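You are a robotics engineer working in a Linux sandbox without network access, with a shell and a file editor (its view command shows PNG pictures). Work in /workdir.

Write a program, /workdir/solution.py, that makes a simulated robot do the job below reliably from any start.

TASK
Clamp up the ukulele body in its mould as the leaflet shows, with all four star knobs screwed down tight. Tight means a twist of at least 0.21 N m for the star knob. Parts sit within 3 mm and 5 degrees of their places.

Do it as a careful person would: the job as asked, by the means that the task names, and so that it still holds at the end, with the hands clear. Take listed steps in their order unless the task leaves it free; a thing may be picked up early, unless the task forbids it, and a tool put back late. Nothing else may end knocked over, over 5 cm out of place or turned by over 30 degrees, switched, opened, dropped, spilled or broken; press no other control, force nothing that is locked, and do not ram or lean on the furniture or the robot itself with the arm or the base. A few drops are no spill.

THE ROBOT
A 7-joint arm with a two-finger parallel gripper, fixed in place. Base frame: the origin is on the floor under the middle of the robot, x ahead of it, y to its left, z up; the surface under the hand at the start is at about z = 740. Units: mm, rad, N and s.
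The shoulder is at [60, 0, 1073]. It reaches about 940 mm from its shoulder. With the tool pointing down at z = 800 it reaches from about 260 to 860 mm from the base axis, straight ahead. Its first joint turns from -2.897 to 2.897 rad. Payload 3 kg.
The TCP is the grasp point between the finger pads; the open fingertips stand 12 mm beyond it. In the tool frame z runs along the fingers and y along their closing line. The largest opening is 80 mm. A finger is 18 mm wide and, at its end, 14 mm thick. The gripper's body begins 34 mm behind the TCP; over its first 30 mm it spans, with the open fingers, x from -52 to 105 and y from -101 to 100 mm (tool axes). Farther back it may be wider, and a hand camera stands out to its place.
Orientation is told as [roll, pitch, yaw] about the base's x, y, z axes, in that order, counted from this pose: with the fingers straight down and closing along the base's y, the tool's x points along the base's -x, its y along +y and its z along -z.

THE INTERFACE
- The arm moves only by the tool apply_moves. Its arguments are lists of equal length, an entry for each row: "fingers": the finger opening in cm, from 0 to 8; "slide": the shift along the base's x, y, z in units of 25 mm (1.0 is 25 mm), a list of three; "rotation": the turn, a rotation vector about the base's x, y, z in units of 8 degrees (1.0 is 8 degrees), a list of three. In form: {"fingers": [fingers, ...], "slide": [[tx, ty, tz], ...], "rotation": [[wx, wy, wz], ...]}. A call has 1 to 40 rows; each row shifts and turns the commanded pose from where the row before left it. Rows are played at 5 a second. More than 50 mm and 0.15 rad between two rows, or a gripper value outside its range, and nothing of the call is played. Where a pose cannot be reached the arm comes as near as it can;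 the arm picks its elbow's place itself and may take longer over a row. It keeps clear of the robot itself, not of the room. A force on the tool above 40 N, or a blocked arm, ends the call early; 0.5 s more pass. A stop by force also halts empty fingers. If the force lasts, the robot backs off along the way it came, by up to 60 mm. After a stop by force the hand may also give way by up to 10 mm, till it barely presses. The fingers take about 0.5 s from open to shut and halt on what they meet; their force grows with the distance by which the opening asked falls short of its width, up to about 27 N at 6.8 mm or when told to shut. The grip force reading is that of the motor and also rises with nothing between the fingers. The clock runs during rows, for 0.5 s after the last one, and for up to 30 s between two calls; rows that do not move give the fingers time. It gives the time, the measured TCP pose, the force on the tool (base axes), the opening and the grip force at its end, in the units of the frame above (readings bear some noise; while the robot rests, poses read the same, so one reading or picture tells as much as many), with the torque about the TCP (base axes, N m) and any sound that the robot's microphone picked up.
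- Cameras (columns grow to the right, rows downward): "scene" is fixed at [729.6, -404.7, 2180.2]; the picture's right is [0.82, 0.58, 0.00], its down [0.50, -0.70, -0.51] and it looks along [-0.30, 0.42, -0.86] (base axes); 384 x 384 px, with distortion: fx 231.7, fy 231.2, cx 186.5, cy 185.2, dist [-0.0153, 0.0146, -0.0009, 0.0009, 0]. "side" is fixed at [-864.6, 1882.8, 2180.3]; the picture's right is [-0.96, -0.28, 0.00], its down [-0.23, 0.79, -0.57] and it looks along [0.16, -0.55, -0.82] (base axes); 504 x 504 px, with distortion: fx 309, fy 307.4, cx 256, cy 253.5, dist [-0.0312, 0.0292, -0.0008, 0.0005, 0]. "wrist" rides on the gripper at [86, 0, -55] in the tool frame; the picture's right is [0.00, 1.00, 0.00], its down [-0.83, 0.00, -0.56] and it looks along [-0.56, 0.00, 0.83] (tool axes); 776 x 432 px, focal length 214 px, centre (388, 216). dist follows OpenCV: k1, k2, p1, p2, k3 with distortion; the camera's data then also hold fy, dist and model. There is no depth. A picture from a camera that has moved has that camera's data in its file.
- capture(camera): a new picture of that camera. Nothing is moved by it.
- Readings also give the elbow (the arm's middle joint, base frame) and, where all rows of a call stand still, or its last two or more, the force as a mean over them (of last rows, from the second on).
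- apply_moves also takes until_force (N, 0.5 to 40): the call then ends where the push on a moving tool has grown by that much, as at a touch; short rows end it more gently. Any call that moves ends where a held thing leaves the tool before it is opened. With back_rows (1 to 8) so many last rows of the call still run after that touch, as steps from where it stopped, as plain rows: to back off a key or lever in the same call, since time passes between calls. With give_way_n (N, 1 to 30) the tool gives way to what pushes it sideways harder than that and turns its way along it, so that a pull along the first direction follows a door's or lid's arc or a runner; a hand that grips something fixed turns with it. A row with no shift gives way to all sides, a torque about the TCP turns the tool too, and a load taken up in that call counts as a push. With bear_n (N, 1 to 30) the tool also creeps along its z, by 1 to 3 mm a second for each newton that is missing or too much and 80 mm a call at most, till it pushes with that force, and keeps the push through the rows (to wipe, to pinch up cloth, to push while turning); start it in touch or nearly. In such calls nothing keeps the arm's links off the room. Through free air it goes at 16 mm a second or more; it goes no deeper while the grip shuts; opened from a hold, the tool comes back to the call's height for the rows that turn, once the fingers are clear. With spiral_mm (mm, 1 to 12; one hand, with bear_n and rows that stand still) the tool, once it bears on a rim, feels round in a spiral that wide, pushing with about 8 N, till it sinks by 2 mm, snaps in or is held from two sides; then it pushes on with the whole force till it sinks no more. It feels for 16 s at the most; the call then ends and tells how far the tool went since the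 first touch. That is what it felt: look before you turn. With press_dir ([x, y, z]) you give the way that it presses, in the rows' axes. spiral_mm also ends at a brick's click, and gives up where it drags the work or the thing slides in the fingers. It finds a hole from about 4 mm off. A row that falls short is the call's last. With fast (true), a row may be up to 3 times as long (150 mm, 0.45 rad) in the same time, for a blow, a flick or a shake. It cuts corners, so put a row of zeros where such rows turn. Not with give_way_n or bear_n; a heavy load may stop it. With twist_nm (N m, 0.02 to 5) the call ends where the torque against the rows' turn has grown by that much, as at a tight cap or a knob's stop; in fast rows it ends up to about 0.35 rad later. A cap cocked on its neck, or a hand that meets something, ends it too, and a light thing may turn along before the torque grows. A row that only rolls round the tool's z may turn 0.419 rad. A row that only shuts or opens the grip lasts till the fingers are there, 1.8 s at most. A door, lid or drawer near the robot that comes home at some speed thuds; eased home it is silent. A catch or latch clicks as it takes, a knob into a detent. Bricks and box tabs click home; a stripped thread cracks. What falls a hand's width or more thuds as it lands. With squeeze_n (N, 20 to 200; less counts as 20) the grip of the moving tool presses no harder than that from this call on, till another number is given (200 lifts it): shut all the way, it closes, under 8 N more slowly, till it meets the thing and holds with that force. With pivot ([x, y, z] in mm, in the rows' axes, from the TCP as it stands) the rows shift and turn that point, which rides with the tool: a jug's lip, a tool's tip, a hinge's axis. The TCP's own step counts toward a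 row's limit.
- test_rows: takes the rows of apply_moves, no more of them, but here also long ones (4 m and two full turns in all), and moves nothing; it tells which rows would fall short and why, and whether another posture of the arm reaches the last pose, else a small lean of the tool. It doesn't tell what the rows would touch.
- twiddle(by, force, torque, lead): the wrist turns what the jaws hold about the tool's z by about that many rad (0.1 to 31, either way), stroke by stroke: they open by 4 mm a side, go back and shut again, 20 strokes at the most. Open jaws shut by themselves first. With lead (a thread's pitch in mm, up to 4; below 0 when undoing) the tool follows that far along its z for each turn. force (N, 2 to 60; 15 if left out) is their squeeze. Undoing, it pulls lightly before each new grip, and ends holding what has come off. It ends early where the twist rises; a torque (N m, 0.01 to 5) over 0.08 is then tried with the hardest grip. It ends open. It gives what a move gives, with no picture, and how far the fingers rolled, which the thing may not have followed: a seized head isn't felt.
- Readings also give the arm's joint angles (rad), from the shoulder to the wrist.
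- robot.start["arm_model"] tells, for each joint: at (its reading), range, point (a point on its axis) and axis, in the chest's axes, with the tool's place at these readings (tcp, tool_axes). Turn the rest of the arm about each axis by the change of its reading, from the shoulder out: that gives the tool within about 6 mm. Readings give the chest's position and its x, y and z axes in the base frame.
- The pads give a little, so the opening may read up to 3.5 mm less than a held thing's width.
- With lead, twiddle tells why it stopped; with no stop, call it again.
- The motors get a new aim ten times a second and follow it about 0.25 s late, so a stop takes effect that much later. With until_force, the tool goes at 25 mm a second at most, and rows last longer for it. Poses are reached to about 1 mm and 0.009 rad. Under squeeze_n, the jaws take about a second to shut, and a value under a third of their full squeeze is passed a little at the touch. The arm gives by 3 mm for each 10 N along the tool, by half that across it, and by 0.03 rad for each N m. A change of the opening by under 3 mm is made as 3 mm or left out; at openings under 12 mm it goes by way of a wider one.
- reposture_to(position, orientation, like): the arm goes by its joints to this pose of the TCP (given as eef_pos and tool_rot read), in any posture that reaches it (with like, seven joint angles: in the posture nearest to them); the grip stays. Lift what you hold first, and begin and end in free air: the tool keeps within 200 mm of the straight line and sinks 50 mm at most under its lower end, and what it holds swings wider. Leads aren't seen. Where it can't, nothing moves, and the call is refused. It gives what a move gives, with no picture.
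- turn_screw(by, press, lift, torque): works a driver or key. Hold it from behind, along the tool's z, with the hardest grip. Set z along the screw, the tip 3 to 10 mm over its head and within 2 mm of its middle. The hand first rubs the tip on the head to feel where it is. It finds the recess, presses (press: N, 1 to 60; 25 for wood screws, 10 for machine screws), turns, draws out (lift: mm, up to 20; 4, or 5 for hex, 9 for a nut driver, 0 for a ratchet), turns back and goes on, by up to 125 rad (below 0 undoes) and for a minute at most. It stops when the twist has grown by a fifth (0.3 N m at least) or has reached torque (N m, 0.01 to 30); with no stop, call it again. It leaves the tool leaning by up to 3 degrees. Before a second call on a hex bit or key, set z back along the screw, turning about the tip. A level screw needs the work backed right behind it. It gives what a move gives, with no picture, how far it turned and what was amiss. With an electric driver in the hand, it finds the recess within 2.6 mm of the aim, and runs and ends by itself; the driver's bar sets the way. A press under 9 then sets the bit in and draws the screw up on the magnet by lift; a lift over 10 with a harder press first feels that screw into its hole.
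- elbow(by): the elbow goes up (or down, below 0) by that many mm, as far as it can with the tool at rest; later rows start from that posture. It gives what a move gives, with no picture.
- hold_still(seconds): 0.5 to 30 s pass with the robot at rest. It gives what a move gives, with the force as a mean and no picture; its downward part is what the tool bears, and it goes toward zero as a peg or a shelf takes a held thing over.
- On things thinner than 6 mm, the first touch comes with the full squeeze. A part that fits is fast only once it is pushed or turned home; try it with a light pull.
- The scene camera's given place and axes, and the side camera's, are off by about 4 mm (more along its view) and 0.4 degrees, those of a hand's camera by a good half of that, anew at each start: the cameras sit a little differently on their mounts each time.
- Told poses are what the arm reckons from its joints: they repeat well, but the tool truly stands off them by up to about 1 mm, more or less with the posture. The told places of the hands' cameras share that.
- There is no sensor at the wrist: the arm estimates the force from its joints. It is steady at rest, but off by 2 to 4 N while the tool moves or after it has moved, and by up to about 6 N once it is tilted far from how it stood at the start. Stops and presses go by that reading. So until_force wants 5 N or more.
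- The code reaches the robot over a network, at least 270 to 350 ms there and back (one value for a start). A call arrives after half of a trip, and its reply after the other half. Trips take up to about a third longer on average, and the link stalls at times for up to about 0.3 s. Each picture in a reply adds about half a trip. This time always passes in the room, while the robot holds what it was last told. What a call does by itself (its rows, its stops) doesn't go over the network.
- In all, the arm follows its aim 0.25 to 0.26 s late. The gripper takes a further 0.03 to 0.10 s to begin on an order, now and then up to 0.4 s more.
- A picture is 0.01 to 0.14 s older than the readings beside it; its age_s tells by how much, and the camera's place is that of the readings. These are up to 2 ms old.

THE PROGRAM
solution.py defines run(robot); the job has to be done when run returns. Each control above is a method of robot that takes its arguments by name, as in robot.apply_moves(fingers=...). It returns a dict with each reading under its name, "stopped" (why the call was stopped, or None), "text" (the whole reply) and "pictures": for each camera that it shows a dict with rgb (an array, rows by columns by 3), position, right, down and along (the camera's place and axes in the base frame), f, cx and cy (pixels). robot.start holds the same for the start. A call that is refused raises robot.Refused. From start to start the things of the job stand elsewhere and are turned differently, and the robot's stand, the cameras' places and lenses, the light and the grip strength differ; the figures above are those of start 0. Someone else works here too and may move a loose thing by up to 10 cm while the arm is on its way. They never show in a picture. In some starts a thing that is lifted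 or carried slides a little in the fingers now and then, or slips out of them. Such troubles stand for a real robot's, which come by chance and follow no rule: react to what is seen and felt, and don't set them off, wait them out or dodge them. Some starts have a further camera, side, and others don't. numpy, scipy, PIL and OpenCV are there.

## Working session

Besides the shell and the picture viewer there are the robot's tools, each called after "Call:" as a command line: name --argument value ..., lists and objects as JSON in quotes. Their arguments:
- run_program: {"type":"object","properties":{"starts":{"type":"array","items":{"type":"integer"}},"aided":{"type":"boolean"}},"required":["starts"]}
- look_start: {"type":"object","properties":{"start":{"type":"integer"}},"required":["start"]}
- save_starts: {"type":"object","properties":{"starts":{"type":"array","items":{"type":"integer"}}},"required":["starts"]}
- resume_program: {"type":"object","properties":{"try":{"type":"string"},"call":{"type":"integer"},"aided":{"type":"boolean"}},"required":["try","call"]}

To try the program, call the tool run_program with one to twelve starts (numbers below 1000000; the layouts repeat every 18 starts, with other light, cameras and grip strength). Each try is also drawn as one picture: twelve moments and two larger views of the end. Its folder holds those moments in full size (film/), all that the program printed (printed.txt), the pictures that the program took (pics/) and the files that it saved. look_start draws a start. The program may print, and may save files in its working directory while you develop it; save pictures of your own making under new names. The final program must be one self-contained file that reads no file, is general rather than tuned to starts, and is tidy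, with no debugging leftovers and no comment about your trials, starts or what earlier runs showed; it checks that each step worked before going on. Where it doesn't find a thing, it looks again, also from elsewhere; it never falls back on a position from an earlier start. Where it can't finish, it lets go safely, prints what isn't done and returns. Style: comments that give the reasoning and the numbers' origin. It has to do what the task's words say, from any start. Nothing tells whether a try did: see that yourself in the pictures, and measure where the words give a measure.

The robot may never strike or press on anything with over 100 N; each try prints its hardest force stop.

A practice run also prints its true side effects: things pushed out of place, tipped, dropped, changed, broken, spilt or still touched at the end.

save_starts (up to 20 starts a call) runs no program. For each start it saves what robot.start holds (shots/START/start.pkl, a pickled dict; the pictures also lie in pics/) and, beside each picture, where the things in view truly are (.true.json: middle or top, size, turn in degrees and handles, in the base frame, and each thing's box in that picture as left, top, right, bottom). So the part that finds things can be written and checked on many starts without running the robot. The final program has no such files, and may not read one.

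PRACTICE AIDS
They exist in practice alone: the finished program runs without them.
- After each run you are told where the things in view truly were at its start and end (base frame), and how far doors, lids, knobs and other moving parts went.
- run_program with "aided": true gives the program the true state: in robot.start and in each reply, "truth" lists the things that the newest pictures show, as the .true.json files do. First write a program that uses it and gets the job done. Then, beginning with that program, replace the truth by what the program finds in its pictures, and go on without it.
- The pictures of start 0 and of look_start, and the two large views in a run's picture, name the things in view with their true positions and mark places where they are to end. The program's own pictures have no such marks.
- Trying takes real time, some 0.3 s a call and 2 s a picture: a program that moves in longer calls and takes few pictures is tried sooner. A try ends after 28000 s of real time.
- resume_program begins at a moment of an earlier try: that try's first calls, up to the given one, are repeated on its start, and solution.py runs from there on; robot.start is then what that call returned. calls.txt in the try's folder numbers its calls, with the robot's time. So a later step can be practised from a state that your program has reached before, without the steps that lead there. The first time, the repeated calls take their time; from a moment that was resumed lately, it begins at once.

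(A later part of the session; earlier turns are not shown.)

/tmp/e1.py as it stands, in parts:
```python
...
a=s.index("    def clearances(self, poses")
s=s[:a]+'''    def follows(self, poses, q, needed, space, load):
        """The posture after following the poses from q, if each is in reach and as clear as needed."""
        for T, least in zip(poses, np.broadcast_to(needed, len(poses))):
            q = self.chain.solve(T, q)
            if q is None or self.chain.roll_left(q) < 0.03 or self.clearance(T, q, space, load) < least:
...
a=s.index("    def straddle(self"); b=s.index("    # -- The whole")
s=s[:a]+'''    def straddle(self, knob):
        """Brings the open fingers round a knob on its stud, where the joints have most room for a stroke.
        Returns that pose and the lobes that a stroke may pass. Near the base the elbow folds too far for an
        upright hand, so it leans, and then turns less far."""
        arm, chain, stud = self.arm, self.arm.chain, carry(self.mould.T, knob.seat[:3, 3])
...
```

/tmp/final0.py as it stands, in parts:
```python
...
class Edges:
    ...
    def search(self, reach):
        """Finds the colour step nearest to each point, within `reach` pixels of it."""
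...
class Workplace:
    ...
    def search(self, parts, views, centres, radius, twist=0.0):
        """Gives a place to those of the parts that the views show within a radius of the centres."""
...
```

Call:
run_program --starts '[205,206,208,209,212,213,198,200,202,211,210,214]'

```text
start 205: the program ran to its end; ended at 1815 s after 923 calls; force stops 0; side effects: none; picture: runs/055_start205/film.png
truly, at the start (base frame, mm): bent side middle [565.0, 109.0, 778.0], turned -135.0 degrees; bent side middle [484.0, 190.0, 778.0], turned -135.0 degrees; neck block middle [723.0, 336.0, 751.0], turned -116.0 degrees; tail block middle [763.0, 308.0, 747.0], turned -125.0 degrees; waist spreader middle [704.0, 244.0, 765.0], turned 45.0 degrees; short brace middle [672.0, 212.0, 766.0], turned 45.0 degrees; long brace middle [603.0, 26.0, 766.0], turned -45.0 degrees; soundboard middle [157.0, 564.0, 768.0], turned 45.0 degrees; clamp bar middle [435.0, 463.0, 787.0], turned 45.0 degrees; clamp bar middle [472.0, 500.0, 787.0], turned 45.0 degrees; body mould middle [324.0, 352.0, 800.0], turned -45.0 degrees; mould workboard middle [357.0, 385.0, 759.0], turned -45.0 degrees; mould leaflet middle [580.0, 586.0, 873.0], turned -45.0 degrees
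truly, at the end (base frame, mm): bent side middle [354.0, 382.0, 787.0], turned -45.0 degrees; bent side middle [294.0, 322.0, 787.0], turned -45.0 degrees; neck block middle [396.0, 281.0, 787.0], turned 135.0 degrees; waist spreader middle [343.0, 333.0, 774.0], turned -45.0 degrees; soundboard middle [324.0, 352.0, 813.0], turned -45.0 degrees; clamp bar middle [285.0, 392.0, 822.0], turned -45.0 degrees; clamp bar middle [377.0, 300.0, 822.0], turned -45.0 degrees; thick washer middle [358.0, 464.0, 831.0], turned -136.0 degrees; thick washer middle [303.0, 227.0, 831.0], turned -136.0 degrees; star knob middle [358.0, 464.0, 842.0], turned 98.0 degrees; star knob middle [450.0, 372.0, 842.0], turned 110.0 degrees; star knob middle [304.0, 227.0, 842.0], turned 72.0 degrees; star knob middle [212.0, 319.0, 842.0], turned -123.0 degrees; body mould middle [324.0, 352.0, 800.0], turned -45.0 degrees; mould workboard middle [357.0, 385.0, 759.0], turned -45.0 degrees; mould leaflet middle [582.0, 588.0, 873.0], turned -45.0 degrees
The body is clamped up in its mould, and all four star knobs are tight.

start 206: the program ran to its end; ended at 2166 s after 1055 calls; force stops 0; side effects: none; picture: runs/055_start206/film.png
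truly, at the start (base frame, mm): bent side middle [427.0, -272.0, 778.0], turned -180.0 degrees; bent side middle [427.0, -157.0, 778.0], turned -180.0 degrees; neck block middle [620.0, -155.0, 778.0], turned -72.0 degrees; tail block middle [655.0, -90.0, 778.0], turned -61.0 degrees; waist spreader middle [693.0, -350.0, 760.0], turned 120.0 degrees; medium brace middle [575.0, -358.0, 766.0], turned -90.0 degrees; short brace middle [575.0, -275.0, 766.0], turned 0.0 degrees; long brace middle [395.0, -358.0, 766.0], turned -90.0 degrees; soundboard middle [460.0, 338.0, 768.0], turned 0.0 degrees; clamp bar middle [585.0, 70.0, 787.0], turned 0.0 degrees; clamp bar middle [637.0, 70.0, 787.0], turned 0.0 degrees; thick washer middle [370.0, 452.0, 764.0], turned -90.0 degrees; thick washer middle [440.0, 452.0, 764.0], turned -90.0 degrees; thick washer middle [510.0, 452.0, 764.0], turned -90.0 degrees; thick washer middle [580.0, 452.0, 764.0], turned -90.0 degrees; star knob middle [376.0, 578.0, 749.0], turned -120.0 degrees
truly, at the end (base frame, mm): bent side middle [470.0, 70.0, 787.0], turned -90.0 degrees; bent side middle [385.0, 70.0, 787.0], turned -90.0 degrees; neck block middle [428.0, -30.0, 787.0], turned -90.0 degrees; tail block middle [428.0, 175.0, 787.0], turned -89.0 degrees; waist spreader middle [428.0, 44.0, 774.0], turned 90.0 degrees; soundboard middle [428.0, 70.0, 813.0], turned -90.0 degrees; clamp bar middle [428.0, 127.0, 822.0], turned -90.0 degrees; clamp bar middle [428.0, -4.0, 822.0], turned -90.0 degrees; thick washer middle [531.0, 127.0, 832.0], turned -178.0 degrees; thick washer middle [325.0, 126.0, 832.0], turned -135.0 degrees; thick washer middle [325.0, -4.0, 832.0], turned -121.0 degrees; star knob middle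 [324.0, 126.0, 843.0], turned -142.0 degrees; star knob middle [530.0, 126.0, 843.0], turned -76.0 degrees; star knob middle [325.0, -4.0, 843.0], turned -117.0 degrees; star knob middle [531.0, -4.0, 843.0], turned -164.0 degrees; body mould middle [427.0, 70.0, 800.0], turned -90.0 degrees
truly, parts that move: care kit box right side turns from 90 (shut) to 0 (open) degrees: 0 at the start, 0 to 0 on the way, 0 at the end
The body is clamped up in its mould, and all four star knobs are tight.

start 208: the program ran to its end; ended at 2095 s after 988 calls; force stops 0; side effects: none; picture: runs/055_start208/film.png
truly, at the start (base frame, mm): bent side middle [565.0, 109.0, 778.0], turned -135.0 degrees; bent side middle [484.0, 190.0, 778.0], turned -135.0 degrees; neck block middle [737.0, 229.0, 778.0], turned 94.0 degrees; tail block middle [664.0, 398.0, 759.0], turned 110.0 degrees; waist spreader middle [694.0, 352.0, 749.0], turned -173.0 degrees; medium brace middle [730.0, 153.0, 766.0], turned -45.0 degrees; short brace middle [672.0, 212.0, 766.0], turned 45.0 degrees; long brace middle [603.0, 26.0, 766.0], turned -45.0 degrees; soundboard middle [157.0, 564.0, 768.0], turned 45.0 degrees; clamp bar middle [435.0, 463.0, 787.0], turned 45.0 degrees; clamp bar middle [472.0, 500.0, 787.0], turned 45.0 degrees; body mould middle [324.0, 352.0, 800.0], turned -45.0 degrees; mould workboard middle [357.0, 385.0, 759.0], turned -45.0 degrees
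truly, at the end (base frame, mm): bent side middle [355.0, 382.0, 787.0], turned -45.0 degrees; bent side middle [295.0, 322.0, 787.0], turned -45.0 degrees; neck block middle [396.0, 281.0, 787.0], turned 134.0 degrees; tail block middle [251.0, 426.0, 787.0], turned 135.0 degrees; waist spreader middle [343.0, 334.0, 774.0], turned 135.0 degrees; soundboard middle [325.0, 352.0, 813.0], turned -45.0 degrees; clamp bar middle [285.0, 392.0, 822.0], turned -45.0 degrees; clamp bar middle [377.0, 299.0, 822.0], turned -45.0 degrees; thick washer middle [357.0, 464.0, 832.0], turned -124.0 degrees; thick washer middle [304.0, 227.0, 832.0], turned -113.0 degrees; star knob middle [450.0, 372.0, 843.0], turned 103.0 degrees; star knob middle [304.0, 227.0, 843.0], turned -116.0 degrees; star knob middle [358.0, 464.0, 843.0], turned 106.0 degrees; body mould middle [325.0, 352.0, 800.0], turned -45.0 degrees; mould workboard middle [357.0, 385.0, 759.0], turned -45.0 degrees; mould leaflet middle [586.0, 662.0, 873.0], turned -52.0 degrees
truly, parts that move: care kit box right side turns from 90 (shut) to 0 (open) degrees: 0 at the start, 0 to 0 on the way, 0 at the end
The body is clamped up in its mould, and all four star knobs are tight.

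start 209: the program ran to its end; ended at 1881 s after 905 calls; force stops 0; side effects: none; picture: runs/055_start209/film.png
truly, at the start (base frame, mm): bent side middle [636.0, 109.0, 778.0], turned -135.0 degrees; bent side middle [555.0, 190.0, 778.0], turned -135.0 degrees; neck block middle [760.0, 394.0, 764.0], turned 144.0 degrees; tail block middle [810.0, 242.0, 778.0], turned -8.0 degrees; waist spreader middle [672.0, 394.0, 765.0], turned -120.0 degrees; medium brace middle [801.0, 153.0, 766.0], turned -45.0 degrees; long brace middle [674.0, 26.0, 766.0], turned -45.0 degrees; soundboard middle [228.0, 564.0, 768.0], turned 45.0 degrees; clamp bar middle [506.0, 463.0, 787.0], turned 45.0 degrees; clamp bar middle [542.0, 500.0, 787.0], turned 45.0 degrees; thick washer middle [83.0, 581.0, 764.0], turned -45.0 degrees; thick washer middle [133.0, 631.0, 764.0], turned -45.0 degrees; thick washer middle [182.0, 680.0, 764.0], turned -45.0 degrees; thick washer middle [232.0, 730.0, 764.0], turned -45.0 degrees; star knob middle [6.0, 550.0, 762.0], turned 48.0 degrees; star knob middle [32.0, 590.0, 762.0], turned 31.0 degrees
truly, at the end (base frame, mm): bent side middle [425.0, 382.0, 787.0], turned -45.0 degrees; bent side middle [365.0, 322.0, 787.0], turned -45.0 degrees; tail block middle [321.0, 426.0, 787.0], turned 134.0 degrees; waist spreader middle [414.0, 334.0, 774.0], turned 135.0 degrees; soundboard middle [395.0, 352.0, 813.0], turned -45.0 degrees; clamp bar middle [356.0, 392.0, 822.0], turned -45.0 degrees; clamp bar middle [448.0, 300.0, 822.0], turned -45.0 degrees; thick washer middle [429.0, 464.0, 832.0], turned 158.0 degrees; thick washer middle [283.0, 320.0, 832.0], turned 164.0 degrees; thick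 washer middle [374.0, 228.0, 832.0], turned 158.0 degrees; star knob middle [429.0, 464.0, 843.0], turned -58.0 degrees; star knob middle [520.0, 372.0, 843.0], turned -58.0 degrees; star knob middle [374.0, 227.0, 843.0], turned -111.0 degrees; star knob middle [282.0, 319.0, 843.0], turned -5.0 degrees; body mould middle [395.0, 352.0, 800.0], turned -45.0 degrees; mould workboard middle [428.0, 385.0, 759.0], turned -45.0 degrees
truly, parts that move: care kit box right lid wing turns from 90 (shut) to 0 (open) degrees: 0 at the start, 0 to 0 on the way, 0 at the end; care kit box right side turns from 90 (shut) to 0 (open) degrees: 0 at the start, 0 to 0 on the way, 0 at the end; care kit box right front ear turns from 90 (shut) to 0 (open) degrees: -0 at the start, -0 to -0 on the way, -0 at the end
The body is clamped up in its mould, and all four star knobs are tight.

start 212: the program ran to its end; ended at 1662 s after 839 calls; force stops 0; side effects: none; picture: runs/055_start212/film.png
truly, at the start (base frame, mm): bent side middle [527.0, -272.0, 778.0], turned -180.0 degrees; bent side middle [527.0, -157.0, 778.0], turned -180.0 degrees; neck block middle [680.0, -115.0, 778.0], turned -67.0 degrees; tail block middle [800.0, -242.0, 747.0], turned 174.0 degrees; waist spreader middle [720.0, -275.0, 765.0], turned 0.0 degrees; medium brace middle [675.0, -358.0, 766.0], turned -90.0 degrees; short brace middle [675.0, -275.0, 766.0], turned 0.0 degrees; long brace middle [495.0, -358.0, 766.0], turned -90.0 degrees; soundboard middle [560.0, 338.0, 768.0], turned 0.0 degrees; clamp bar middle [685.0, 70.0, 787.0], turned 0.0 degrees; clamp bar middle [737.0, 70.0, 787.0], turned 0.0 degrees; thick washer middle [470.0, 452.0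, 764.0], turned -90.0 degrees; thick washer middle [540.0, 452.0, 764.0], turned -90.0 degrees; thick washer middle [610.0, 452.0, 764.0], turned -90.0 degrees; thick washer middle [680.0, 452.0, 764.0], turned -90.0 degrees; star knob middle [410.0, 546.0, 749.0], turned -141.0 degrees
truly, at the end (base frame, mm): bent side middle [571.0, 69.0, 787.0], turned -90.0 degrees; bent side middle [486.0, 69.0, 787.0], turned -90.0 degrees; neck block middle [529.0, -31.0, 787.0], turned -90.0 degrees; tail block middle [529.0, 174.0, 787.0], turned -91.0 degrees; waist spreader middle [529.0, 43.0, 774.0], turned -90.0 degrees; long brace middle [528.0, 124.0, 806.0], turned -90.0 degrees; soundboard middle [529.0, 69.0, 813.0], turned -90.0 degrees; clamp bar middle [529.0, 126.0, 822.0], turned -90.0 degrees; clamp bar middle [529.0, -5.0, 822.0], turned -90.0 degrees; thick washer middle [631.0, 126.0, 831.0], turned 180.0 degrees; thick washer middle [425.0, -4.0, 831.0], turned 164.0 degrees; star knob middle [426.0, -4.0, 842.0], turned 18.0 degrees; star knob middle [632.0, -4.0, 842.0], turned 56.0 degrees; star knob middle [426.0, 126.0, 842.0], turned 14.0 degrees; star knob middle [632.0, 126.0, 842.0], turned 118.0 degrees; body mould middle [529.0, 70.0, 800.0], turned -90.0 degrees
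The body is clamped up in its mould, and all four star knobs are tight.

start 213: the program ran to its end; ended at 1807 s after 952 calls; force stops 0; side effects: none; picture: runs/055_start213/film.png
truly, at the start (base frame, mm): bent side middle [636.0, 109.0, 778.0], turned -135.0 degrees; bent side middle [555.0, 190.0, 778.0], turned -135.0 degrees; neck block middle [770.0, 347.0, 765.0], turned -113.0 degrees; tail block middle [690.0, 378.0, 778.0], turned 98.0 degrees; waist spreader middle [804.0, 251.0, 765.0], turned -166.0 degrees; medium brace middle [801.0, 153.0, 766.0], turned -45.0 degrees; short brace middle [742.0, 212.0, 766.0], turned 45.0 degrees; long brace middle [674.0, 26.0, 766.0], turned -45.0 degrees; soundboard middle [228.0, 564.0, 768.0], turned 45.0 degrees; clamp bar middle [506.0, 463.0, 787.0], turned 45.0 degrees; clamp bar middle [542.0, 500.0, 787.0], turned 45.0 degrees; thick washer middle [232.0, 730.0, 764.0], turned -45.0 degrees; body mould middle [395.0, 352.0, 800.0], turned -45.0 degrees; mould workboard middle [428.0, 385.0, 759.0], turned -45.0 degrees
truly, at the end (base frame, mm): bent side middle [425.0, 382.0, 787.0], turned -45.0 degrees; bent side middle [365.0, 322.0, 787.0], turned -45.0 degrees; tail block middle [321.0, 426.0, 787.0], turned 135.0 degrees; waist spreader middle [414.0, 334.0, 774.0], turned 135.0 degrees; soundboard middle [396.0, 352.0, 813.0], turned -45.0 degrees; clamp bar middle [356.0, 392.0, 822.0], turned -45.0 degrees; clamp bar middle [448.0, 300.0, 822.0], turned -45.0 degrees; thick washer middle [429.0, 464.0, 831.0], turned -137.0 degrees; thick washer middle [282.0, 320.0, 831.0], turned -135.0 degrees; thick washer middle [374.0, 227.0, 831.0], turned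 -93.0 degrees; star knob middle [282.0, 319.0, 842.0], turned 101.0 degrees; star knob middle [428.0, 465.0, 842.0], turned 120.0 degrees; star knob middle [520.0, 373.0, 842.0], turned 112.0 degrees; star knob middle [374.0, 227.0, 842.0], turned -100.0 degrees; body mould middle [395.0, 352.0, 800.0], turned -45.0 degrees; mould workboard middle [428.0, 385.0, 759.0], turned -45.0 degrees
The body is clamped up in its mould, and all four star knobs are tight.

start 198: the program ran to its end; ended at 2465 s after 1201 calls; force stops 0; side effects: none; picture: runs/055_start198/film.png
truly, at the start (base frame, mm): bent side middle [427.0, -322.0, 778.0], turned -180.0 degrees; bent side middle [427.0, -207.0, 778.0], turned -180.0 degrees; neck block middle [712.0, -249.0, 751.0], turned -167.0 degrees; tail block middle [705.0, -140.0, 747.0], turned -85.0 degrees; waist spreader middle [692.0, -382.0, 749.0], turned -101.0 degrees; medium brace middle [575.0, -408.0, 766.0], turned -90.0 degrees; short brace middle [575.0, -325.0, 766.0], turned 0.0 degrees; long brace middle [395.0, -408.0, 766.0], turned -90.0 degrees; soundboard middle [460.0, 288.0, 768.0], turned 0.0 degrees; clamp bar middle [585.0, 20.0, 787.0], turned 0.0 degrees; clamp bar middle [637.0, 20.0, 787.0], turned 0.0 degrees; thick washer middle [370.0, 402.0, 764.0], turned -90.0 degrees; thick washer middle [440.0, 402.0, 764.0], turned -90.0 degrees; thick washer middle [510.0, 402.0, 764.0], turned -90.0 degrees; thick washer middle [580.0, 402.0, 764.0], turned -90.0 degrees; star knob middle [459.0, 501.0, 753.0], turned 167.0 degrees
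truly, at the end (base frame, mm): bent side middle [470.0, 20.0, 787.0], turned -90.0 degrees; bent side middle [385.0, 19.0, 787.0], turned -90.0 degrees; neck block middle [428.0, -81.0, 787.0], turned 90.0 degrees; tail block middle [427.0, 124.0, 787.0], turned 91.0 degrees; waist spreader middle [428.0, -6.0, 774.0], turned -90.0 degrees; medium brace middle [428.0, -60.0, 806.0], turned -90.0 degrees; short brace middle [428.0, 12.0, 806.0], turned -89.0 degrees; long brace middle [427.0, 74.0, 806.0], turned -90.0 degrees; soundboard middle [428.0, 20.0, 813.0], turned -90.0 degrees; clamp bar middle [427.0, 76.0, 822.0], turned -90.0 degrees; clamp bar middle [428.0, -54.0, 822.0], turned -90.0 degrees; thick washer middle [530.0, 76.0, 832.0], turned 134.0 degrees; thick washer middle [324.0, -54.0, 831.0], turned -133.0 degrees; star knob middle [325.0, 76.0, 843.0], turned 60.0 degrees; star knob middle [531.0, -54.0, 843.0], turned 67.0 degrees; star knob middle [325.0, -54.0, 842.0], turned -164.0 degrees
The body is clamped up in its mould, and all four star knobs are tight.

start 200: the program ran to its end; ended at 1734 s after 875 calls; force stops 0; side effects: none; picture: runs/055_start200/film.png
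truly, at the start (base frame, mm): bent side middle [671.0, 74.0, 778.0], turned -135.0 degrees; bent side middle [590.0, 155.0, 778.0], turned -135.0 degrees; neck block middle [720.0, 284.0, 778.0], turned -101.0 degrees; tail block middle [829.0, 294.0, 765.0], turned 146.0 degrees; waist spreader middle [882.0, 234.0, 749.0], turned 31.0 degrees; medium brace middle [837.0, 118.0, 766.0], turned -45.0 degrees; short brace middle [778.0, 177.0, 766.0], turned 45.0 degrees; long brace middle [709.0, -9.0, 766.0], turned -45.0 degrees; soundboard middle [263.0, 529.0, 768.0], turned 45.0 degrees; clamp bar middle [541.0, 428.0, 787.0], turned 45.0 degrees; clamp bar middle [578.0, 465.0, 787.0], turned 45.0 degrees; star knob middle [86.0, 520.0, 762.0], turned 158.0 degrees; star knob middle [127.0, 612.0, 762.0], turned 60.0 degrees; star knob middle [66.0, 624.0, 749.0], turned 41.0 degrees; star knob middle [226.0, 713.0, 762.0], turned -132.0 degrees; body mould middle [430.0, 317.0, 800.0], turned -45.0 degrees
truly, at the end (base frame, mm): bent side middle [461.0, 347.0, 787.0], turned -45.0 degrees; bent side middle [401.0, 287.0, 787.0], turned -45.0 degrees; neck block middle [502.0, 246.0, 787.0], turned -45.0 degrees; tail block middle [357.0, 391.0, 787.0], turned -45.0 degrees; waist spreader middle [449.0, 299.0, 774.0], turned -45.0 degrees; soundboard middle [431.0, 317.0, 813.0], turned -45.0 degrees; clamp bar middle [392.0, 356.0, 822.0], turned -45.0 degrees; clamp bar middle [483.0, 264.0, 822.0], turned -45.0 degrees; thick washer middle [463.0, 428.0, 832.0], turned -145.0 degrees; thick washer middle [410.0, 191.0, 832.0], turned -111.0 degrees; star knob middle [410.0, 191.0, 843.0], turned 34.0 degrees; star knob middle [318.0, 283.0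, 843.0], turned -63.0 degrees; star knob middle [556.0, 337.0, 843.0], turned -14.0 degrees; star knob middle [464.0, 429.0, 843.0], turned 102.0 degrees; body mould middle [431.0, 317.0, 800.0], turned -45.0 degrees; mould workboard middle [463.0, 350.0, 759.0], turned -45.0 degrees
truly, parts that move: care kit box right side turns from 90 (shut) to 0 (open) degrees: 0 at the start, 0 to 0 on the way, 0 at the end
The body is clamped up in its mould, and all four star knobs are tight.

start 202: the program ran to its end; ended at 1723 s after 885 calls; force stops 0; side effects: none; picture: runs/055_start202/film.png
truly, at the start (base frame, mm): bent side middle [577.0, -322.0, 778.0], turned -180.0 degrees; bent side middle [577.0, -208.0, 778.0], turned -180.0 degrees; neck block middle [839.0, -258.0, 765.0], turned -161.0 degrees; tail block middle [831.0, -329.0, 765.0], turned 160.0 degrees; waist spreader middle [776.0, -295.0, 765.0], turned 11.0 degrees; medium brace middle [725.0, -408.0, 766.0], turned -90.0 degrees; short brace middle [725.0, -325.0, 766.0], turned 0.0 degrees; long brace middle [545.0, -408.0, 766.0], turned -90.0 degrees; soundboard middle [610.0, 288.0, 768.0], turned 0.0 degrees; clamp bar middle [735.0, 20.0, 787.0], turned 0.0 degrees; clamp bar middle [787.0, 20.0, 787.0], turned 0.0 degrees; thick washer middle [520.0, 402.0, 764.0], turned -90.0 degrees; thick washer middle [590.0, 402.0, 764.0], turned -90.0 degrees; thick washer middle [660.0, 402.0, 764.0], turned -90.0 degrees; thick washer middle [730.0, 402.0, 764.0], turned -90.0 degrees; star knob middle [506.0, 450.0, 762.0], turned -84.0 degrees
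truly, at the end (base frame, mm): bent side middle [621.0, 19.0, 787.0], turned -90.0 degrees; bent side middle [536.0, 20.0, 787.0], turned -90.0 degrees; neck block middle [579.0, -81.0, 787.0], turned -89.0 degrees; tail block middle [579.0, 124.0, 787.0], turned 91.0 degrees; waist spreader middle [579.0, -7.0, 774.0], turned -90.0 degrees; medium brace middle [579.0, -60.0, 806.0], turned -90.0 degrees; short brace middle [579.0, 12.0, 806.0], turned -90.0 degrees; long brace middle [579.0, 75.0, 806.0], turned -90.0 degrees; soundboard middle [579.0, 20.0, 813.0], turned -90.0 degrees; clamp bar middle [579.0, 75.0, 822.0], turned -90.0 degrees; clamp bar middle [580.0, -55.0, 822.0], turned -90.0 degrees; thick washer middle [681.0, 76.0, 831.0], turned 158.0 degrees; thick washer middle [476.0, -55.0, 831.0], turned 160.0 degrees; star knob middle [682.0, 75.0, 842.0], turned 57.0 degrees; star knob middle [476.0, -55.0, 842.0], turned -66.0 degrees; star knob middle [682.0, -55.0, 842.0], turned 129.0 degrees
The body is clamped up in its mould, and all four star knobs are tight.

start 211: the program ran to its end; ended at 2002 s after 972 calls; force stops 0; side effects: none; picture: runs/055_start211/film.png
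truly, at the start (base frame, mm): bent side middle [627.0, -322.0, 778.0], turned 180.0 degrees; bent side middle [627.0, -208.0, 778.0], turned 180.0 degrees; neck block middle [785.0, -226.0, 778.0], turned -68.0 degrees; tail block middle [850.0, -128.0, 778.0], turned 120.0 degrees; waist spreader middle [894.0, -300.0, 749.0], turned -99.0 degrees; medium brace middle [775.0, -408.0, 766.0], turned -90.0 degrees; short brace middle [775.0, -325.0, 766.0], turned 0.0 degrees; long brace middle [595.0, -408.0, 766.0], turned -90.0 degrees; soundboard middle [660.0, 288.0, 768.0], turned 0.0 degrees; clamp bar middle [785.0, 20.0, 787.0], turned 0.0 degrees; clamp bar middle [837.0, 20.0, 787.0], turned 0.0 degrees; thick washer middle [570.0, 402.0, 764.0], turned -90.0 degrees; thick washer middle [640.0, 402.0, 764.0], turned -90.0 degrees; thick washer middle [710.0, 402.0, 764.0], turned -90.0 degrees; thick washer middle [780.0, 402.0, 764.0], turned -90.0 degrees; star knob middle [489.0, 501.0, 749.0], turned -85.0 degrees
truly, at the end (base frame, mm): bent side middle [671.0, 20.0, 787.0], turned -90.0 degrees; bent side middle [586.0, 19.0, 787.0], turned -90.0 degrees; neck block middle [629.0, -81.0, 787.0], turned -89.0 degrees; tail block middle [629.0, 124.0, 787.0], turned -90.0 degrees; waist spreader middle [629.0, -7.0, 774.0], turned 90.0 degrees; soundboard middle [629.0, 19.0, 813.0], turned -90.0 degrees; clamp bar middle [629.0, 75.0, 822.0], turned -90.0 degrees; clamp bar middle [629.0, -56.0, 822.0], turned -90.0 degrees; thick washer middle [732.0, 75.0, 831.0], turned 135.0 degrees; thick washer middle [526.0, 75.0, 831.0], turned -66.0 degrees; thick washer middle [526.0, -55.0, 831.0], turned -135.0 degrees; star knob middle [526.0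, 75.0, 842.0], turned 121.0 degrees; star knob middle [526.0, -55.0, 842.0], turned -66.0 degrees; star knob middle [732.0, 76.0, 842.0], turned 12.0 degrees; star knob middle [732.0, -54.0, 842.0], turned -103.0 degrees; body mould middle [629.0, 20.0, 800.0], turned -90.0 degrees
truly, parts that move: care kit box right back ear turns from 90 (shut) to 0 (open) degrees: 0 at the start, 0 to 0 on the way, 0 at the end; care kit box right lid wing turns from 90 (shut) to 0 (open) degrees: 0 at the start, 0 to 0 on the way, 0 at the end; care kit box right front ear turns from 90 (shut) to 0 (open) degrees: -0 at the start, -0 to -0 on the way, -0 at the end; care kit box right side turns from 90 (shut) to 0 (open) degrees: 0 at the start, 0 to 0 on the way, 0 at the end
The body is clamped up in its mould, and all four star knobs are tight.

start 210: the program ran to its end; ended at 2166 s after 1025 calls; force stops 0; side effects: none; picture: runs/055_start210/film.png
truly, at the start (base frame, mm): bent side middle [427.0, -372.0, 778.0], turned 180.0 degrees; bent side middle [427.0, -258.0, 778.0], turned -180.0 degrees; neck block middle [590.0, -294.0, 778.0], turned -102.0 degrees; tail block middle [680.0, -428.0, 765.0], turned -91.0 degrees; waist spreader middle [658.0, -340.0, 765.0], turned 27.0 degrees; medium brace middle [575.0, -458.0, 766.0], turned -90.0 degrees; short brace middle [575.0, -375.0, 766.0], turned 0.0 degrees; soundboard middle [460.0, 238.0, 768.0], turned 0.0 degrees; clamp bar middle [585.0, -30.0, 787.0], turned 0.0 degrees; clamp bar middle [637.0, -30.0, 787.0], turned 0.0 degrees; thick washer middle [370.0, 352.0, 764.0], turned -90.0 degrees; thick washer middle [440.0, 352.0, 764.0], turned -90.0 degrees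; thick washer middle [510.0, 352.0, 764.0], turned -90.0 degrees; thick washer middle [580.0, 352.0, 764.0], turned -90.0 degrees; star knob middle [291.0, 448.0, 749.0], turned -76.0 degrees; star knob middle [459.0, 392.0, 762.0], turned -88.0 degrees
truly, at the end (base frame, mm): bent side middle [470.0, -30.0, 787.0], turned -90.0 degrees; bent side middle [385.0, -31.0, 787.0], turned -90.0 degrees; neck block middle [428.0, -131.0, 787.0], turned -89.0 degrees; tail block middle [427.0, 74.0, 787.0], turned -90.0 degrees; waist spreader middle [428.0, -57.0, 774.0], turned 90.0 degrees; soundboard middle [428.0, -31.0, 813.0], turned -90.0 degrees; clamp bar middle [428.0, 26.0, 822.0], turned -90.0 degrees; clamp bar middle [428.0, -105.0, 822.0], turned -90.0 degrees; thick washer middle [530.0, 26.0, 832.0], turned 160.0 degrees; thick washer middle [531.0, -105.0, 832.0], turned 127.0 degrees; thick washer middle [325.0, -105.0, 832.0], turned -112.0 degrees; star knob middle [530.0, -104.0, 843.0], turned 115.0 degrees; star knob middle [324.0, -104.0, 843.0], turned 116.0 degrees; star knob middle [324.0, 26.0, 843.0], turned -179.0 degrees; star knob middle [530.0, 26.0, 843.0], turned 148.0 degrees; body mould middle [427.0, -30.0, 800.0], turned -90.0 degrees
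truly, parts that move: care kit box right back ear turns from 90 (shut) to 0 (open) degrees: 0 at the start, 0 to 0 on the way, 0 at the end; care kit box right side turns from 90 (shut) to 0 (open) degrees: 0 at the start, 0 to 0 on the way, 0 at the end
The body is clamped up in its mould, and all four star knobs are tight.

start 214: the program ran to its end; ended at 1577 s after 814 calls; force stops 0; side effects: none; picture: runs/055_start214/film.png
truly, at the start (base frame, mm): bent side middle [477.0, -272.0, 778.0], turned -180.0 degrees; bent side middle [477.0, -157.0, 778.0], turned -180.0 degrees; neck block middle [637.0, -133.0, 778.0], turned 67.0 degrees; tail block middle [732.0, -325.0, 765.0], turned 101.0 degrees; waist spreader middle [707.0, -122.0, 765.0], turned 155.0 degrees; medium brace middle [625.0, -358.0, 766.0], turned -90.0 degrees; short brace middle [625.0, -275.0, 766.0], turned 0.0 degrees; long brace middle [445.0, -358.0, 766.0], turned -90.0 degrees; soundboard middle [510.0, 338.0, 768.0], turned 0.0 degrees; clamp bar middle [635.0, 70.0, 787.0], turned 0.0 degrees; clamp bar middle [687.0, 70.0, 787.0], turned 0.0 degrees; thick washer middle [420.0, 452.0, 764.0], turned -90.0 degrees; thick washer middle [490.0, 452.0, 764.0], turned -90.0 degrees; thick washer middle [560.0, 452.0, 764.0], turned -90.0 degrees; thick washer middle [630.0, 452.0, 764.0], turned -90.0 degrees; star knob middle [347.0, 459.0, 762.0], turned 61.0 degrees
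truly, at the end (base frame, mm): bent side middle [521.0, 70.0, 787.0], turned -90.0 degrees; bent side middle [436.0, 69.0, 787.0], turned -90.0 degrees; neck block middle [479.0, -32.0, 787.0], turned 91.0 degrees; tail block middle [478.0, 174.0, 787.0], turned 90.0 degrees; waist spreader middle [479.0, 43.0, 774.0], turned 90.0 degrees; medium brace middle [479.0, -11.0, 806.0], turned -89.0 degrees; short brace middle [478.0, 61.0, 806.0], turned -89.0 degrees; long brace middle [477.0, 124.0, 806.0], turned -90.0 degrees; soundboard middle [479.0, 69.0, 813.0], turned -90.0 degrees; clamp bar middle [479.0, 124.0, 822.0], turned -90.0 degrees; clamp bar middle [479.0, -4.0, 822.0], turned -90.0 degrees; thick washer middle [580.0, 126.0, 832.0], turned -156.0 degrees; thick washer middle [375.0, -6.0, 832.0], turned -160.0 degrees; star knob middle [376.0, -5.0, 843.0], turned -106.0 degrees; star knob middle [581.0, 126.0, 843.0], turned -88.0 degrees; star knob middle [375.0, 125.0, 843.0], turned 144.0 degrees
The body is clamped up in its mould, and all four star knobs are tight.
```

```bash
cd /workdir; cp solution.py /tmp/solution_055.py; ls runs/055_start205 runs/055_start205/film; ls runs/055_start205/pics | tail -4; head -3 runs/055_start205/calls.txt | cut -c1-250; tail -12 runs/055_start205/calls.txt | cut -c1-250; for r in runs/055_*; do echo $r $(grep -ci "left the tool" $r/calls.txt) $(grep -ci "thud" $r/calls.txt) $(grep -ci "crack" $r/calls.txt); done
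```

```text
runs/055_start205:
calls.txt
film
film.png
pics
printed.txt
solution.py

runs/055_start205/film:
00_0s.png
01_39s.png
02_75s.png
03_183s.png
04_289s.png
05_425s.png
06_656s.png
07_897s.png
08_1172s.png
09_1370s.png
10_1602s.png
11_1815s.png
968_wrist.json
968_wrist.png
977_wrist.json
977_wrist.png
1 7.1 s apply_moves
2 8.4 s hold_still
3 8.7 s capture
912 1793.5 s apply_moves
913 1796.8 s apply_moves
914 1798.8 s apply_moves
915 1800.0 s apply_moves
916 1802.0 s apply_moves
917 1803.6 s apply_moves
918 1805.2 s apply_moves
919 1806.5 s hold_still
920 1806.8 s capture
921 1808.5 s apply_moves
922 1809.7 s apply_moves
923 1814.7 s apply_moves
runs/055_start198 0 0 0
runs/055_start200 0 0 0
runs/055_start202 0 0 0
runs/055_start205 0 0 0
runs/055_start206 0 0 0
runs/055_start208 0 0 0
runs/055_start209 0 0 0
runs/055_start210 0 0 0
runs/055_start211 0 0 0
runs/055_start212 0 0 0
runs/055_start213 0 0 0
runs/055_start214 0 0 0
```

View /workdir/runs/055_start205/film.png

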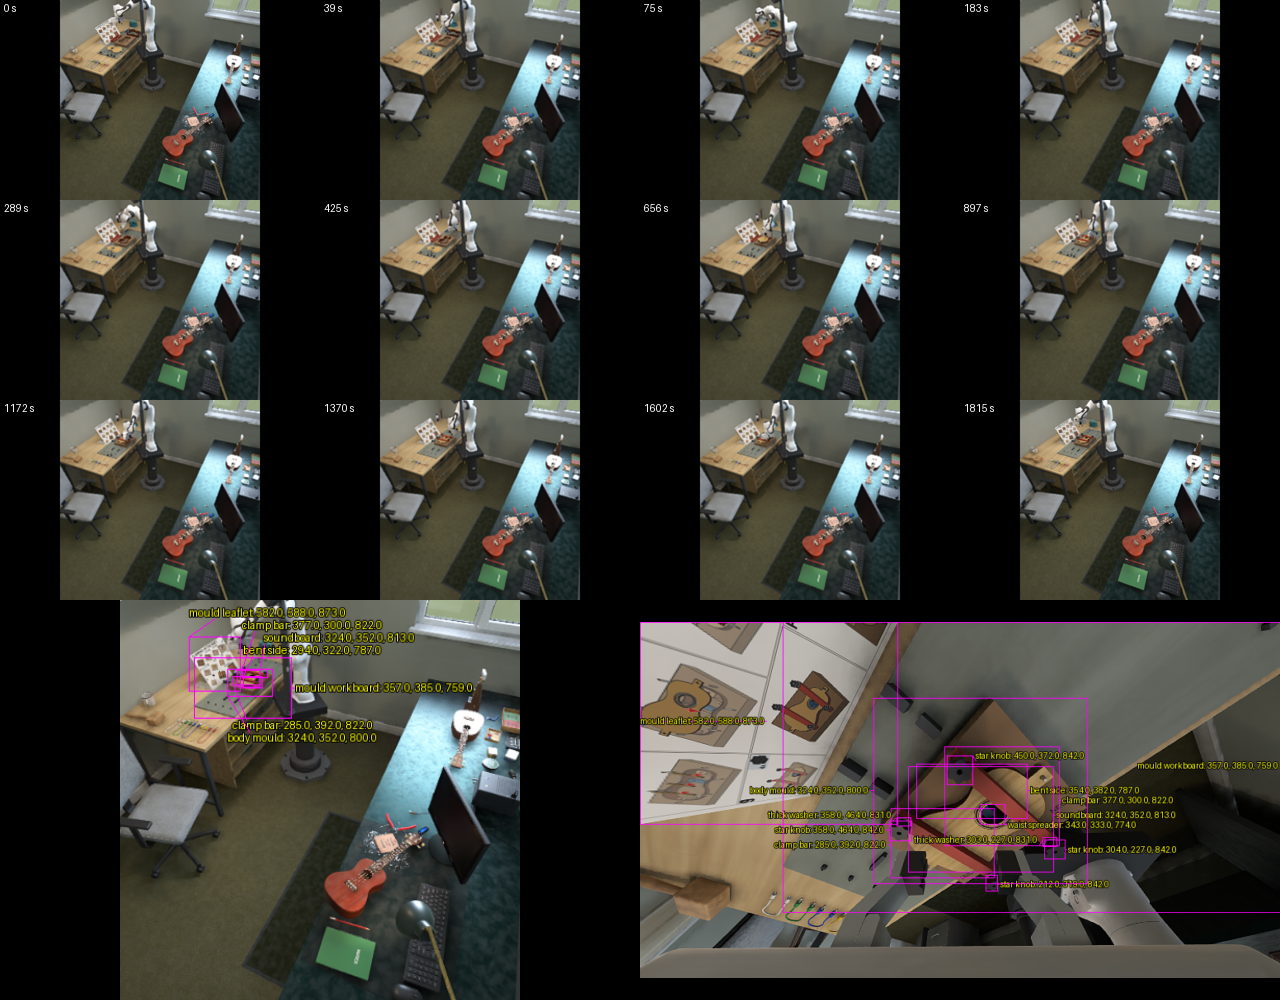

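```bash
cd /workdir; cat > dev/t64.py <<'P'
import glob,re
for r in sorted(glob.glob('/workdir/runs/0[3-5]*')):
    try: L=open(r+'/log.txt').read().split('\n')
    except: continue
    part=None
    for k,l in enumerate(L):
        m=re.search(r'\] plan (.*?) stops (\S+)',l)
        if m: part=m[1]+' '+m[2]
        if 'TROUBLE' in l and ('slipped' in l or 'gone from' in l):
            f=[x for x in L[k:k+60] if ' found ' in x][:1]; p=[x for x in L[k:k+70] if '] plan' in x or "can't get" in x][:1]
            print(r[-13:],part,'|',re.search(r'\[[^\]]*\]',l[l.index('TROUBLE'):])[0],'|',f and re.sub(r'\s+',' ',f[0][f[0].index(' at '):f[0].index(' x ')]),'|',p and re.sub(r'.*(stops \S+|can.t get).*',r'\1',p[0]))
P
python3 dev/t64.py | cut -c1-170
```

```text
s/032_start36 star knob 0 | [-14.33 235.23 873.2 ] |  at [-93. 281.7 762.2] up [-0. 0. -1.] | stops 2
s/032_start43 star knob 0 | [135.79 370.35 873.6 ] |  at [158.9 416.5 762.2] up [-0. 0. 1.] | stops 0
s/032_start48 washer 0 | [-20.64 305.35 891.  ] |  at [-38. 338.9 754.2] up [-0. -0. 1.] | stops 0
s/035_start45 star knob 2 | [ -66.75 -281.    801.4 ] |  at [ -88.9 -263.7 766.1] up [ 0. 1. -0.] | stops 1
s/035_start49 neck block 0 | [ 154.13 -241.99  834.6 ] |  at [ 158.9 -245.4 777.2] up [-0. -0. 1.] | stops 0
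s/035_start49 long brace 0 | [ -24.48 -286.73  890.9 ] |  at [ -26.9 -335.2 758.1] up [-0. -0.22 0.97] | stops anyhow
s/035_start49 washer 0 | [ 23.77 216.35 890.5 ] |  at [ 4.6 253.1 754.2] up [-0. -0. 1.] | stops 0
s/035_start50 bent side 0 | [  11.98 -337.16  923.3 ] |  at [ 2.3 -360.5 777.7] up [-0. 0. 1.] | stops 0
s/035_start51 washer 0 | [-10.81 318.62 889.9 ] |  at [ 3.7 358.9 754.2] up [ 0. -0. 1.] | stops 0
s/036_start68 washer 0 | [ 90.88 176.27 890.2 ] |  at [ 88.1 221.7 754.2] up [-0. -0. 1.] | stops 0
s/036_start71 washer 0 | [-15.79 304.94 891.  ] |  at [ -1.2 340.3 754.2] up [-0. -0. 1.] | stops 0
/042_start121 bent side 0 | [-63.61   4.   862.6 ] |  at [-32.7 -0.3 803.5] up [0.83 0.1 0.54] | stops 1
/045_start132 bent side 0 | [  15.87 -315.52  922.9 ] |  at [ 36.9 -417. 790.5] up [-0.96 0.16 0.25] | stops 1
/045_start132 bent side 0 | [ 64.1    7.57 920.1 ] |  at [ 16.6 -57.2 799.2] up [1. 0.04 0. ] | stops anyhow
/045_start132 soundboard 0 | [ 67.31 232.08 797.8 ] |  at [ 32.1 269.3 768.5] up [-0.01 0. 1. ] | stops 0
/045_start132 washer 0 | [ 90.96 176.47 889.9 ] |  at [ 89.6 216. 754.2] up [-0. -0. 1.] | stops 0
/045_start132 washer 0 | [ 17.69 143.33 865.8 ] |  at [ 19.2 198.8 754.2] up [-0. -0. 1.] | stops 0
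/045_start142 washer 0 | [  9.88 127.88 891.  ] |  at [ 25.9 162.8 754.2] up [-0. -0. 1.] | can't get
/045_start143 washer 0 | [-52.14 203.07 889.5 ] |  at [-117.9 136.9 762.6] up [-0.96 -0.11 -0.25] | can't get
/047_start132 washer 0 | [106.03  48.94 867.8 ] |  at [ 85.6 51.9 832.4] up [-0. 0. 1.] | stops 0
/054_start180 neck block 0 | [   1.76 -180.9   900.7 ] |  at [ -1.9 -197.6 777.2] up [0. 0. 1.] | stops 0
/054_start196 washer 0 | [ 90.04 191.91 890.5 ] |  at [ 88.5 235.1 754.2] up [-0. -0. 1.] | stops 0
```

```bash
cd /workdir; for r in runs/0[45]*; do s=${r##*start}; if [ -f $r/log.txt ] && [ $((s%18)) = 7 ]; then echo $r; grep "leaflet\|plan clamp" $r/log.txt | cut -c1-150; fi; done; cat runs/055_start205/pics/977_wrist.json | head -c 600; ls runs/055_start205/pics | wc -l
```

```text
{"position": [533.9, 368.5, 906.5], "right": [-0.0485, -0.9989, -0.0017], "down": [-0.8258, 0.0391, 0.5626], "along": [-0.5618, 0.0287, -0.8268], "f": 214.1, "cx": 388.0, "cy": 216.0, "age_s": 0.024}298
```

```bash
cd /workdir; cat > dev/t65.py <<'P'
import glob,re,numpy as np,collections
N=collections.Counter()
for r in sorted(glob.glob('/workdir/runs/0[3-5]*')):
    try: L=open(r+'/log.txt').read().split('\n')
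    except: continue
    part=None; first=False
    for k,l in enumerate(L):
        m=re.search(r'\] plan (.*?) stops (\S+)',l)
        if m: part=m[1]; first=m[2]=='0'
        m=re.search(r'  held \[(.*?)\] \[(.*?)\] (\S+) (\S+)',l)
        if m and first:
            first=False; N[part]+=1; d=np.array(m[1].split(),float); a=np.array(m[2].split(),float)
            if (np.linalg.norm(d)>2.2 or abs(a[1])>5) and 'medium' not in part: print(r[-12:],part,d,a,m[3])
print(N)
P
python3 dev/t65.py | cut -c1-200 | tail -70
```

```text
/032_start36 bent side [-0.49  0.23  5.46] [ 0.04 -2.9   1.6 ] 0.7
/032_start39 bent side [1.48 0.09 2.07] [ 0.23 -2.27 -0.16] 0.68
/032_start48 clamp bar [-1.91  0.12  2.94] [0.11 0.45 0.04] 0.94
/032_start48 star knob [0.57 0.15 3.72] [ 0.22  0.65 -0.41] 0.78
/032_start48 star knob [0.08 0.18 3.15] [0.12 0.3  0.3 ] 0.84
/034_start40 washer [-6.21 -0.05 -5.42] [-0.29 33.13  0.09] 0.76
/034_start41 bent side [-1.63 -0.11 11.9 ] [-1.21 -7.85 -1.77] 0.38
/034_start54 washer [ 2.43  0.49 -2.42] [0.81 0.58 0.26] 0.78
/035_start42 clamp bar [-0.27  0.13  3.38] [0.26 2.01 0.2 ] 0.89
/035_start42 washer [-8.26  0.26 -3.94] [ 1.59 31.59 -0.46] 0.76
/035_start44 bent side [ 1.45 -0.01  6.17] [-0.25 -9.66 -1.31] 0.76
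/035_start44 tail block [-1.37  0.26  4.19] [ 0.25 -0.59 -0.21] 0.88
/035_start44 clamp bar [0.46 0.3  2.49] [-0.29  1.3  -0.14] 0.86
/035_start45 bent side [-0.33  0.16  5.8 ] [ 0.06 -2.28  1.4 ] 0.82
/035_start49 long brace [-0.28  0.61  2.64] [ 0.81 -0.84  0.09] 0.93
/035_start51 bent side [-0.05  0.17  5.19] [-0.06 -2.47 -1.47] 0.83
/035_start53 washer [-8.2  -0.31 -6.23] [-1.93 30.28  0.52] 0.72
/036_start59 clamp bar [-0.37  0.1   2.69] [-0.03  1.24  0.12] 0.86
/036_start60 tail block [-0.29  0.12  3.56] [-0.27  1.14 -0.06] 0.93
/036_start62 washer [ 4.22  0.36 -2.08] [0.77 1.24 0.22] 0.82
/036_start62 washer [ 2.36  0.02 -0.05] [-0.64 -3.97 -0.41] 0.75
/036_start63 washer [-2.22  0.3   1.97] [ 0.87 -3.06  0.05] 0.76
/036_start66 star knob [1.   0.16 4.36] [-0.62  0.79 -0.72] 0.71
/036_start68 washer [-2.37  0.18  1.66] [ 0.26 -7.29 -0.26] 0.79
/036_start68 star knob [0.93 0.16 2.7 ] [ 0.1   0.15 -0.02] 0.88
/036_start71 star knob [ 3.4  -0.09  2.32] [ -0.94  -3.31 -29.16] 0.84
042_start121 bent side [-2.74  0.5   2.74] [-0.64 -0.27  0.92] 0.64
042_start121 bent side [-1.71 -0.17  1.72] [ 0.56 -0.13 -1.16] 0.71
042_start121 bent side [-0.27 -0.21  2.61] [ 0.01 -0.92 -1.14] 0.79
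042_start121 bent side [-1.81 -0.14  1.64] [ 0.5  -0.15 -1.23] 0.73
042_start121 bent side [0.01 0.03 3.25] [-0.15 -0.84 -1.54] 0.89
042_start121 bent side [-0.26  0.03  2.75] [-0.13 -0.84 -1.52] 0.9
042_start121 bent side [-1.93 -0.18  1.75] [ 0.63 -0.31 -1.1 ] 0.68
042_start121 bent side [-4.97 -0.28 17.85] [-2.03 -9.01 -0.67] 0.54
042_start121 bent side [-0.45 -0.16  3.13] [ 0.01 -1.09 -1.16] 0.79
042_start121 bent side [-0.7  -0.15  3.19] [-0.01 -1.16 -1.2 ] 0.77
042_start121 bent side [-1.95 -0.19  1.94] [ 0.72  0.08 -1.06] 0.69
/042_start31 bent side [-3.36  0.78  2.78] [-0.74 -0.5   0.86] 0.63
/042_start49 bent side [-2.7   0.73  2.22] [-0.69 -0.6   0.93] 0.61
/042_start49 bent side [-0.21  0.18  6.36] [-0.07 -2.26 -1.5 ] 0.83
/042_start85 bent side [-2.73  0.83  2.75] [-0.56 -0.32  0.81] 0.62
043_start121 bent side [0.03 0.01 2.44] [-0.14 -0.92  0.  ] 0.89
045_start126 washer [-4.82  0.21  4.03] [ 0.53 -7.02 -0.04] 0.69
045_start126 washer [ 5.78  0.28 -1.61] [ 0.51 -0.28  0.37] 0.73
045_start126 washer [ 6.13  0.21 -1.75] [ 0.03  3.59 -0.11] 0.76
045_start127 bent side [-0.27  0.26  2.82] [ 0.09 -0.52  0.01] 0.87
045_start127 tail block [-0.01  0.16  2.55] [0.17 1.   0.3 ] 0.93
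045_start132 washer [-4.92  0.1   5.08] [ 0.88 -4.78 -0.09] 0.8
045_start143 soundboard [-2.69  0.4   0.36] [-0.08  1.99 -4.03] 0.79
045_start143 clamp bar [-0.53  0.19  2.99] [ 0.46  1.79 -0.09] 0.86
054_start180 soundboard [-2.41  0.52 -0.39] [ 0.34  1.54 -3.73] 0.76
054_start180 star knob [-0.94  0.13  2.43] [-0.16 -0.23  0.99] 0.67
054_start196 tail block [-0.69 -0.08  4.35] [-0.02  1.72 -0.17] 0.92
054_start196 waist spreader [-0.02 -0.03  2.51] [ 0.02 -0.22 -0.03] 0.95
Counter({'washer': 215, 'star knob': 194, 'bent side': 141, 'clamp bar': 108, 'neck block': 60, 'tail block': 59, 'waist spreader': 58, 'medium brace': 56, 'soundboard': 55, 'long brace': 53, 'short b
```

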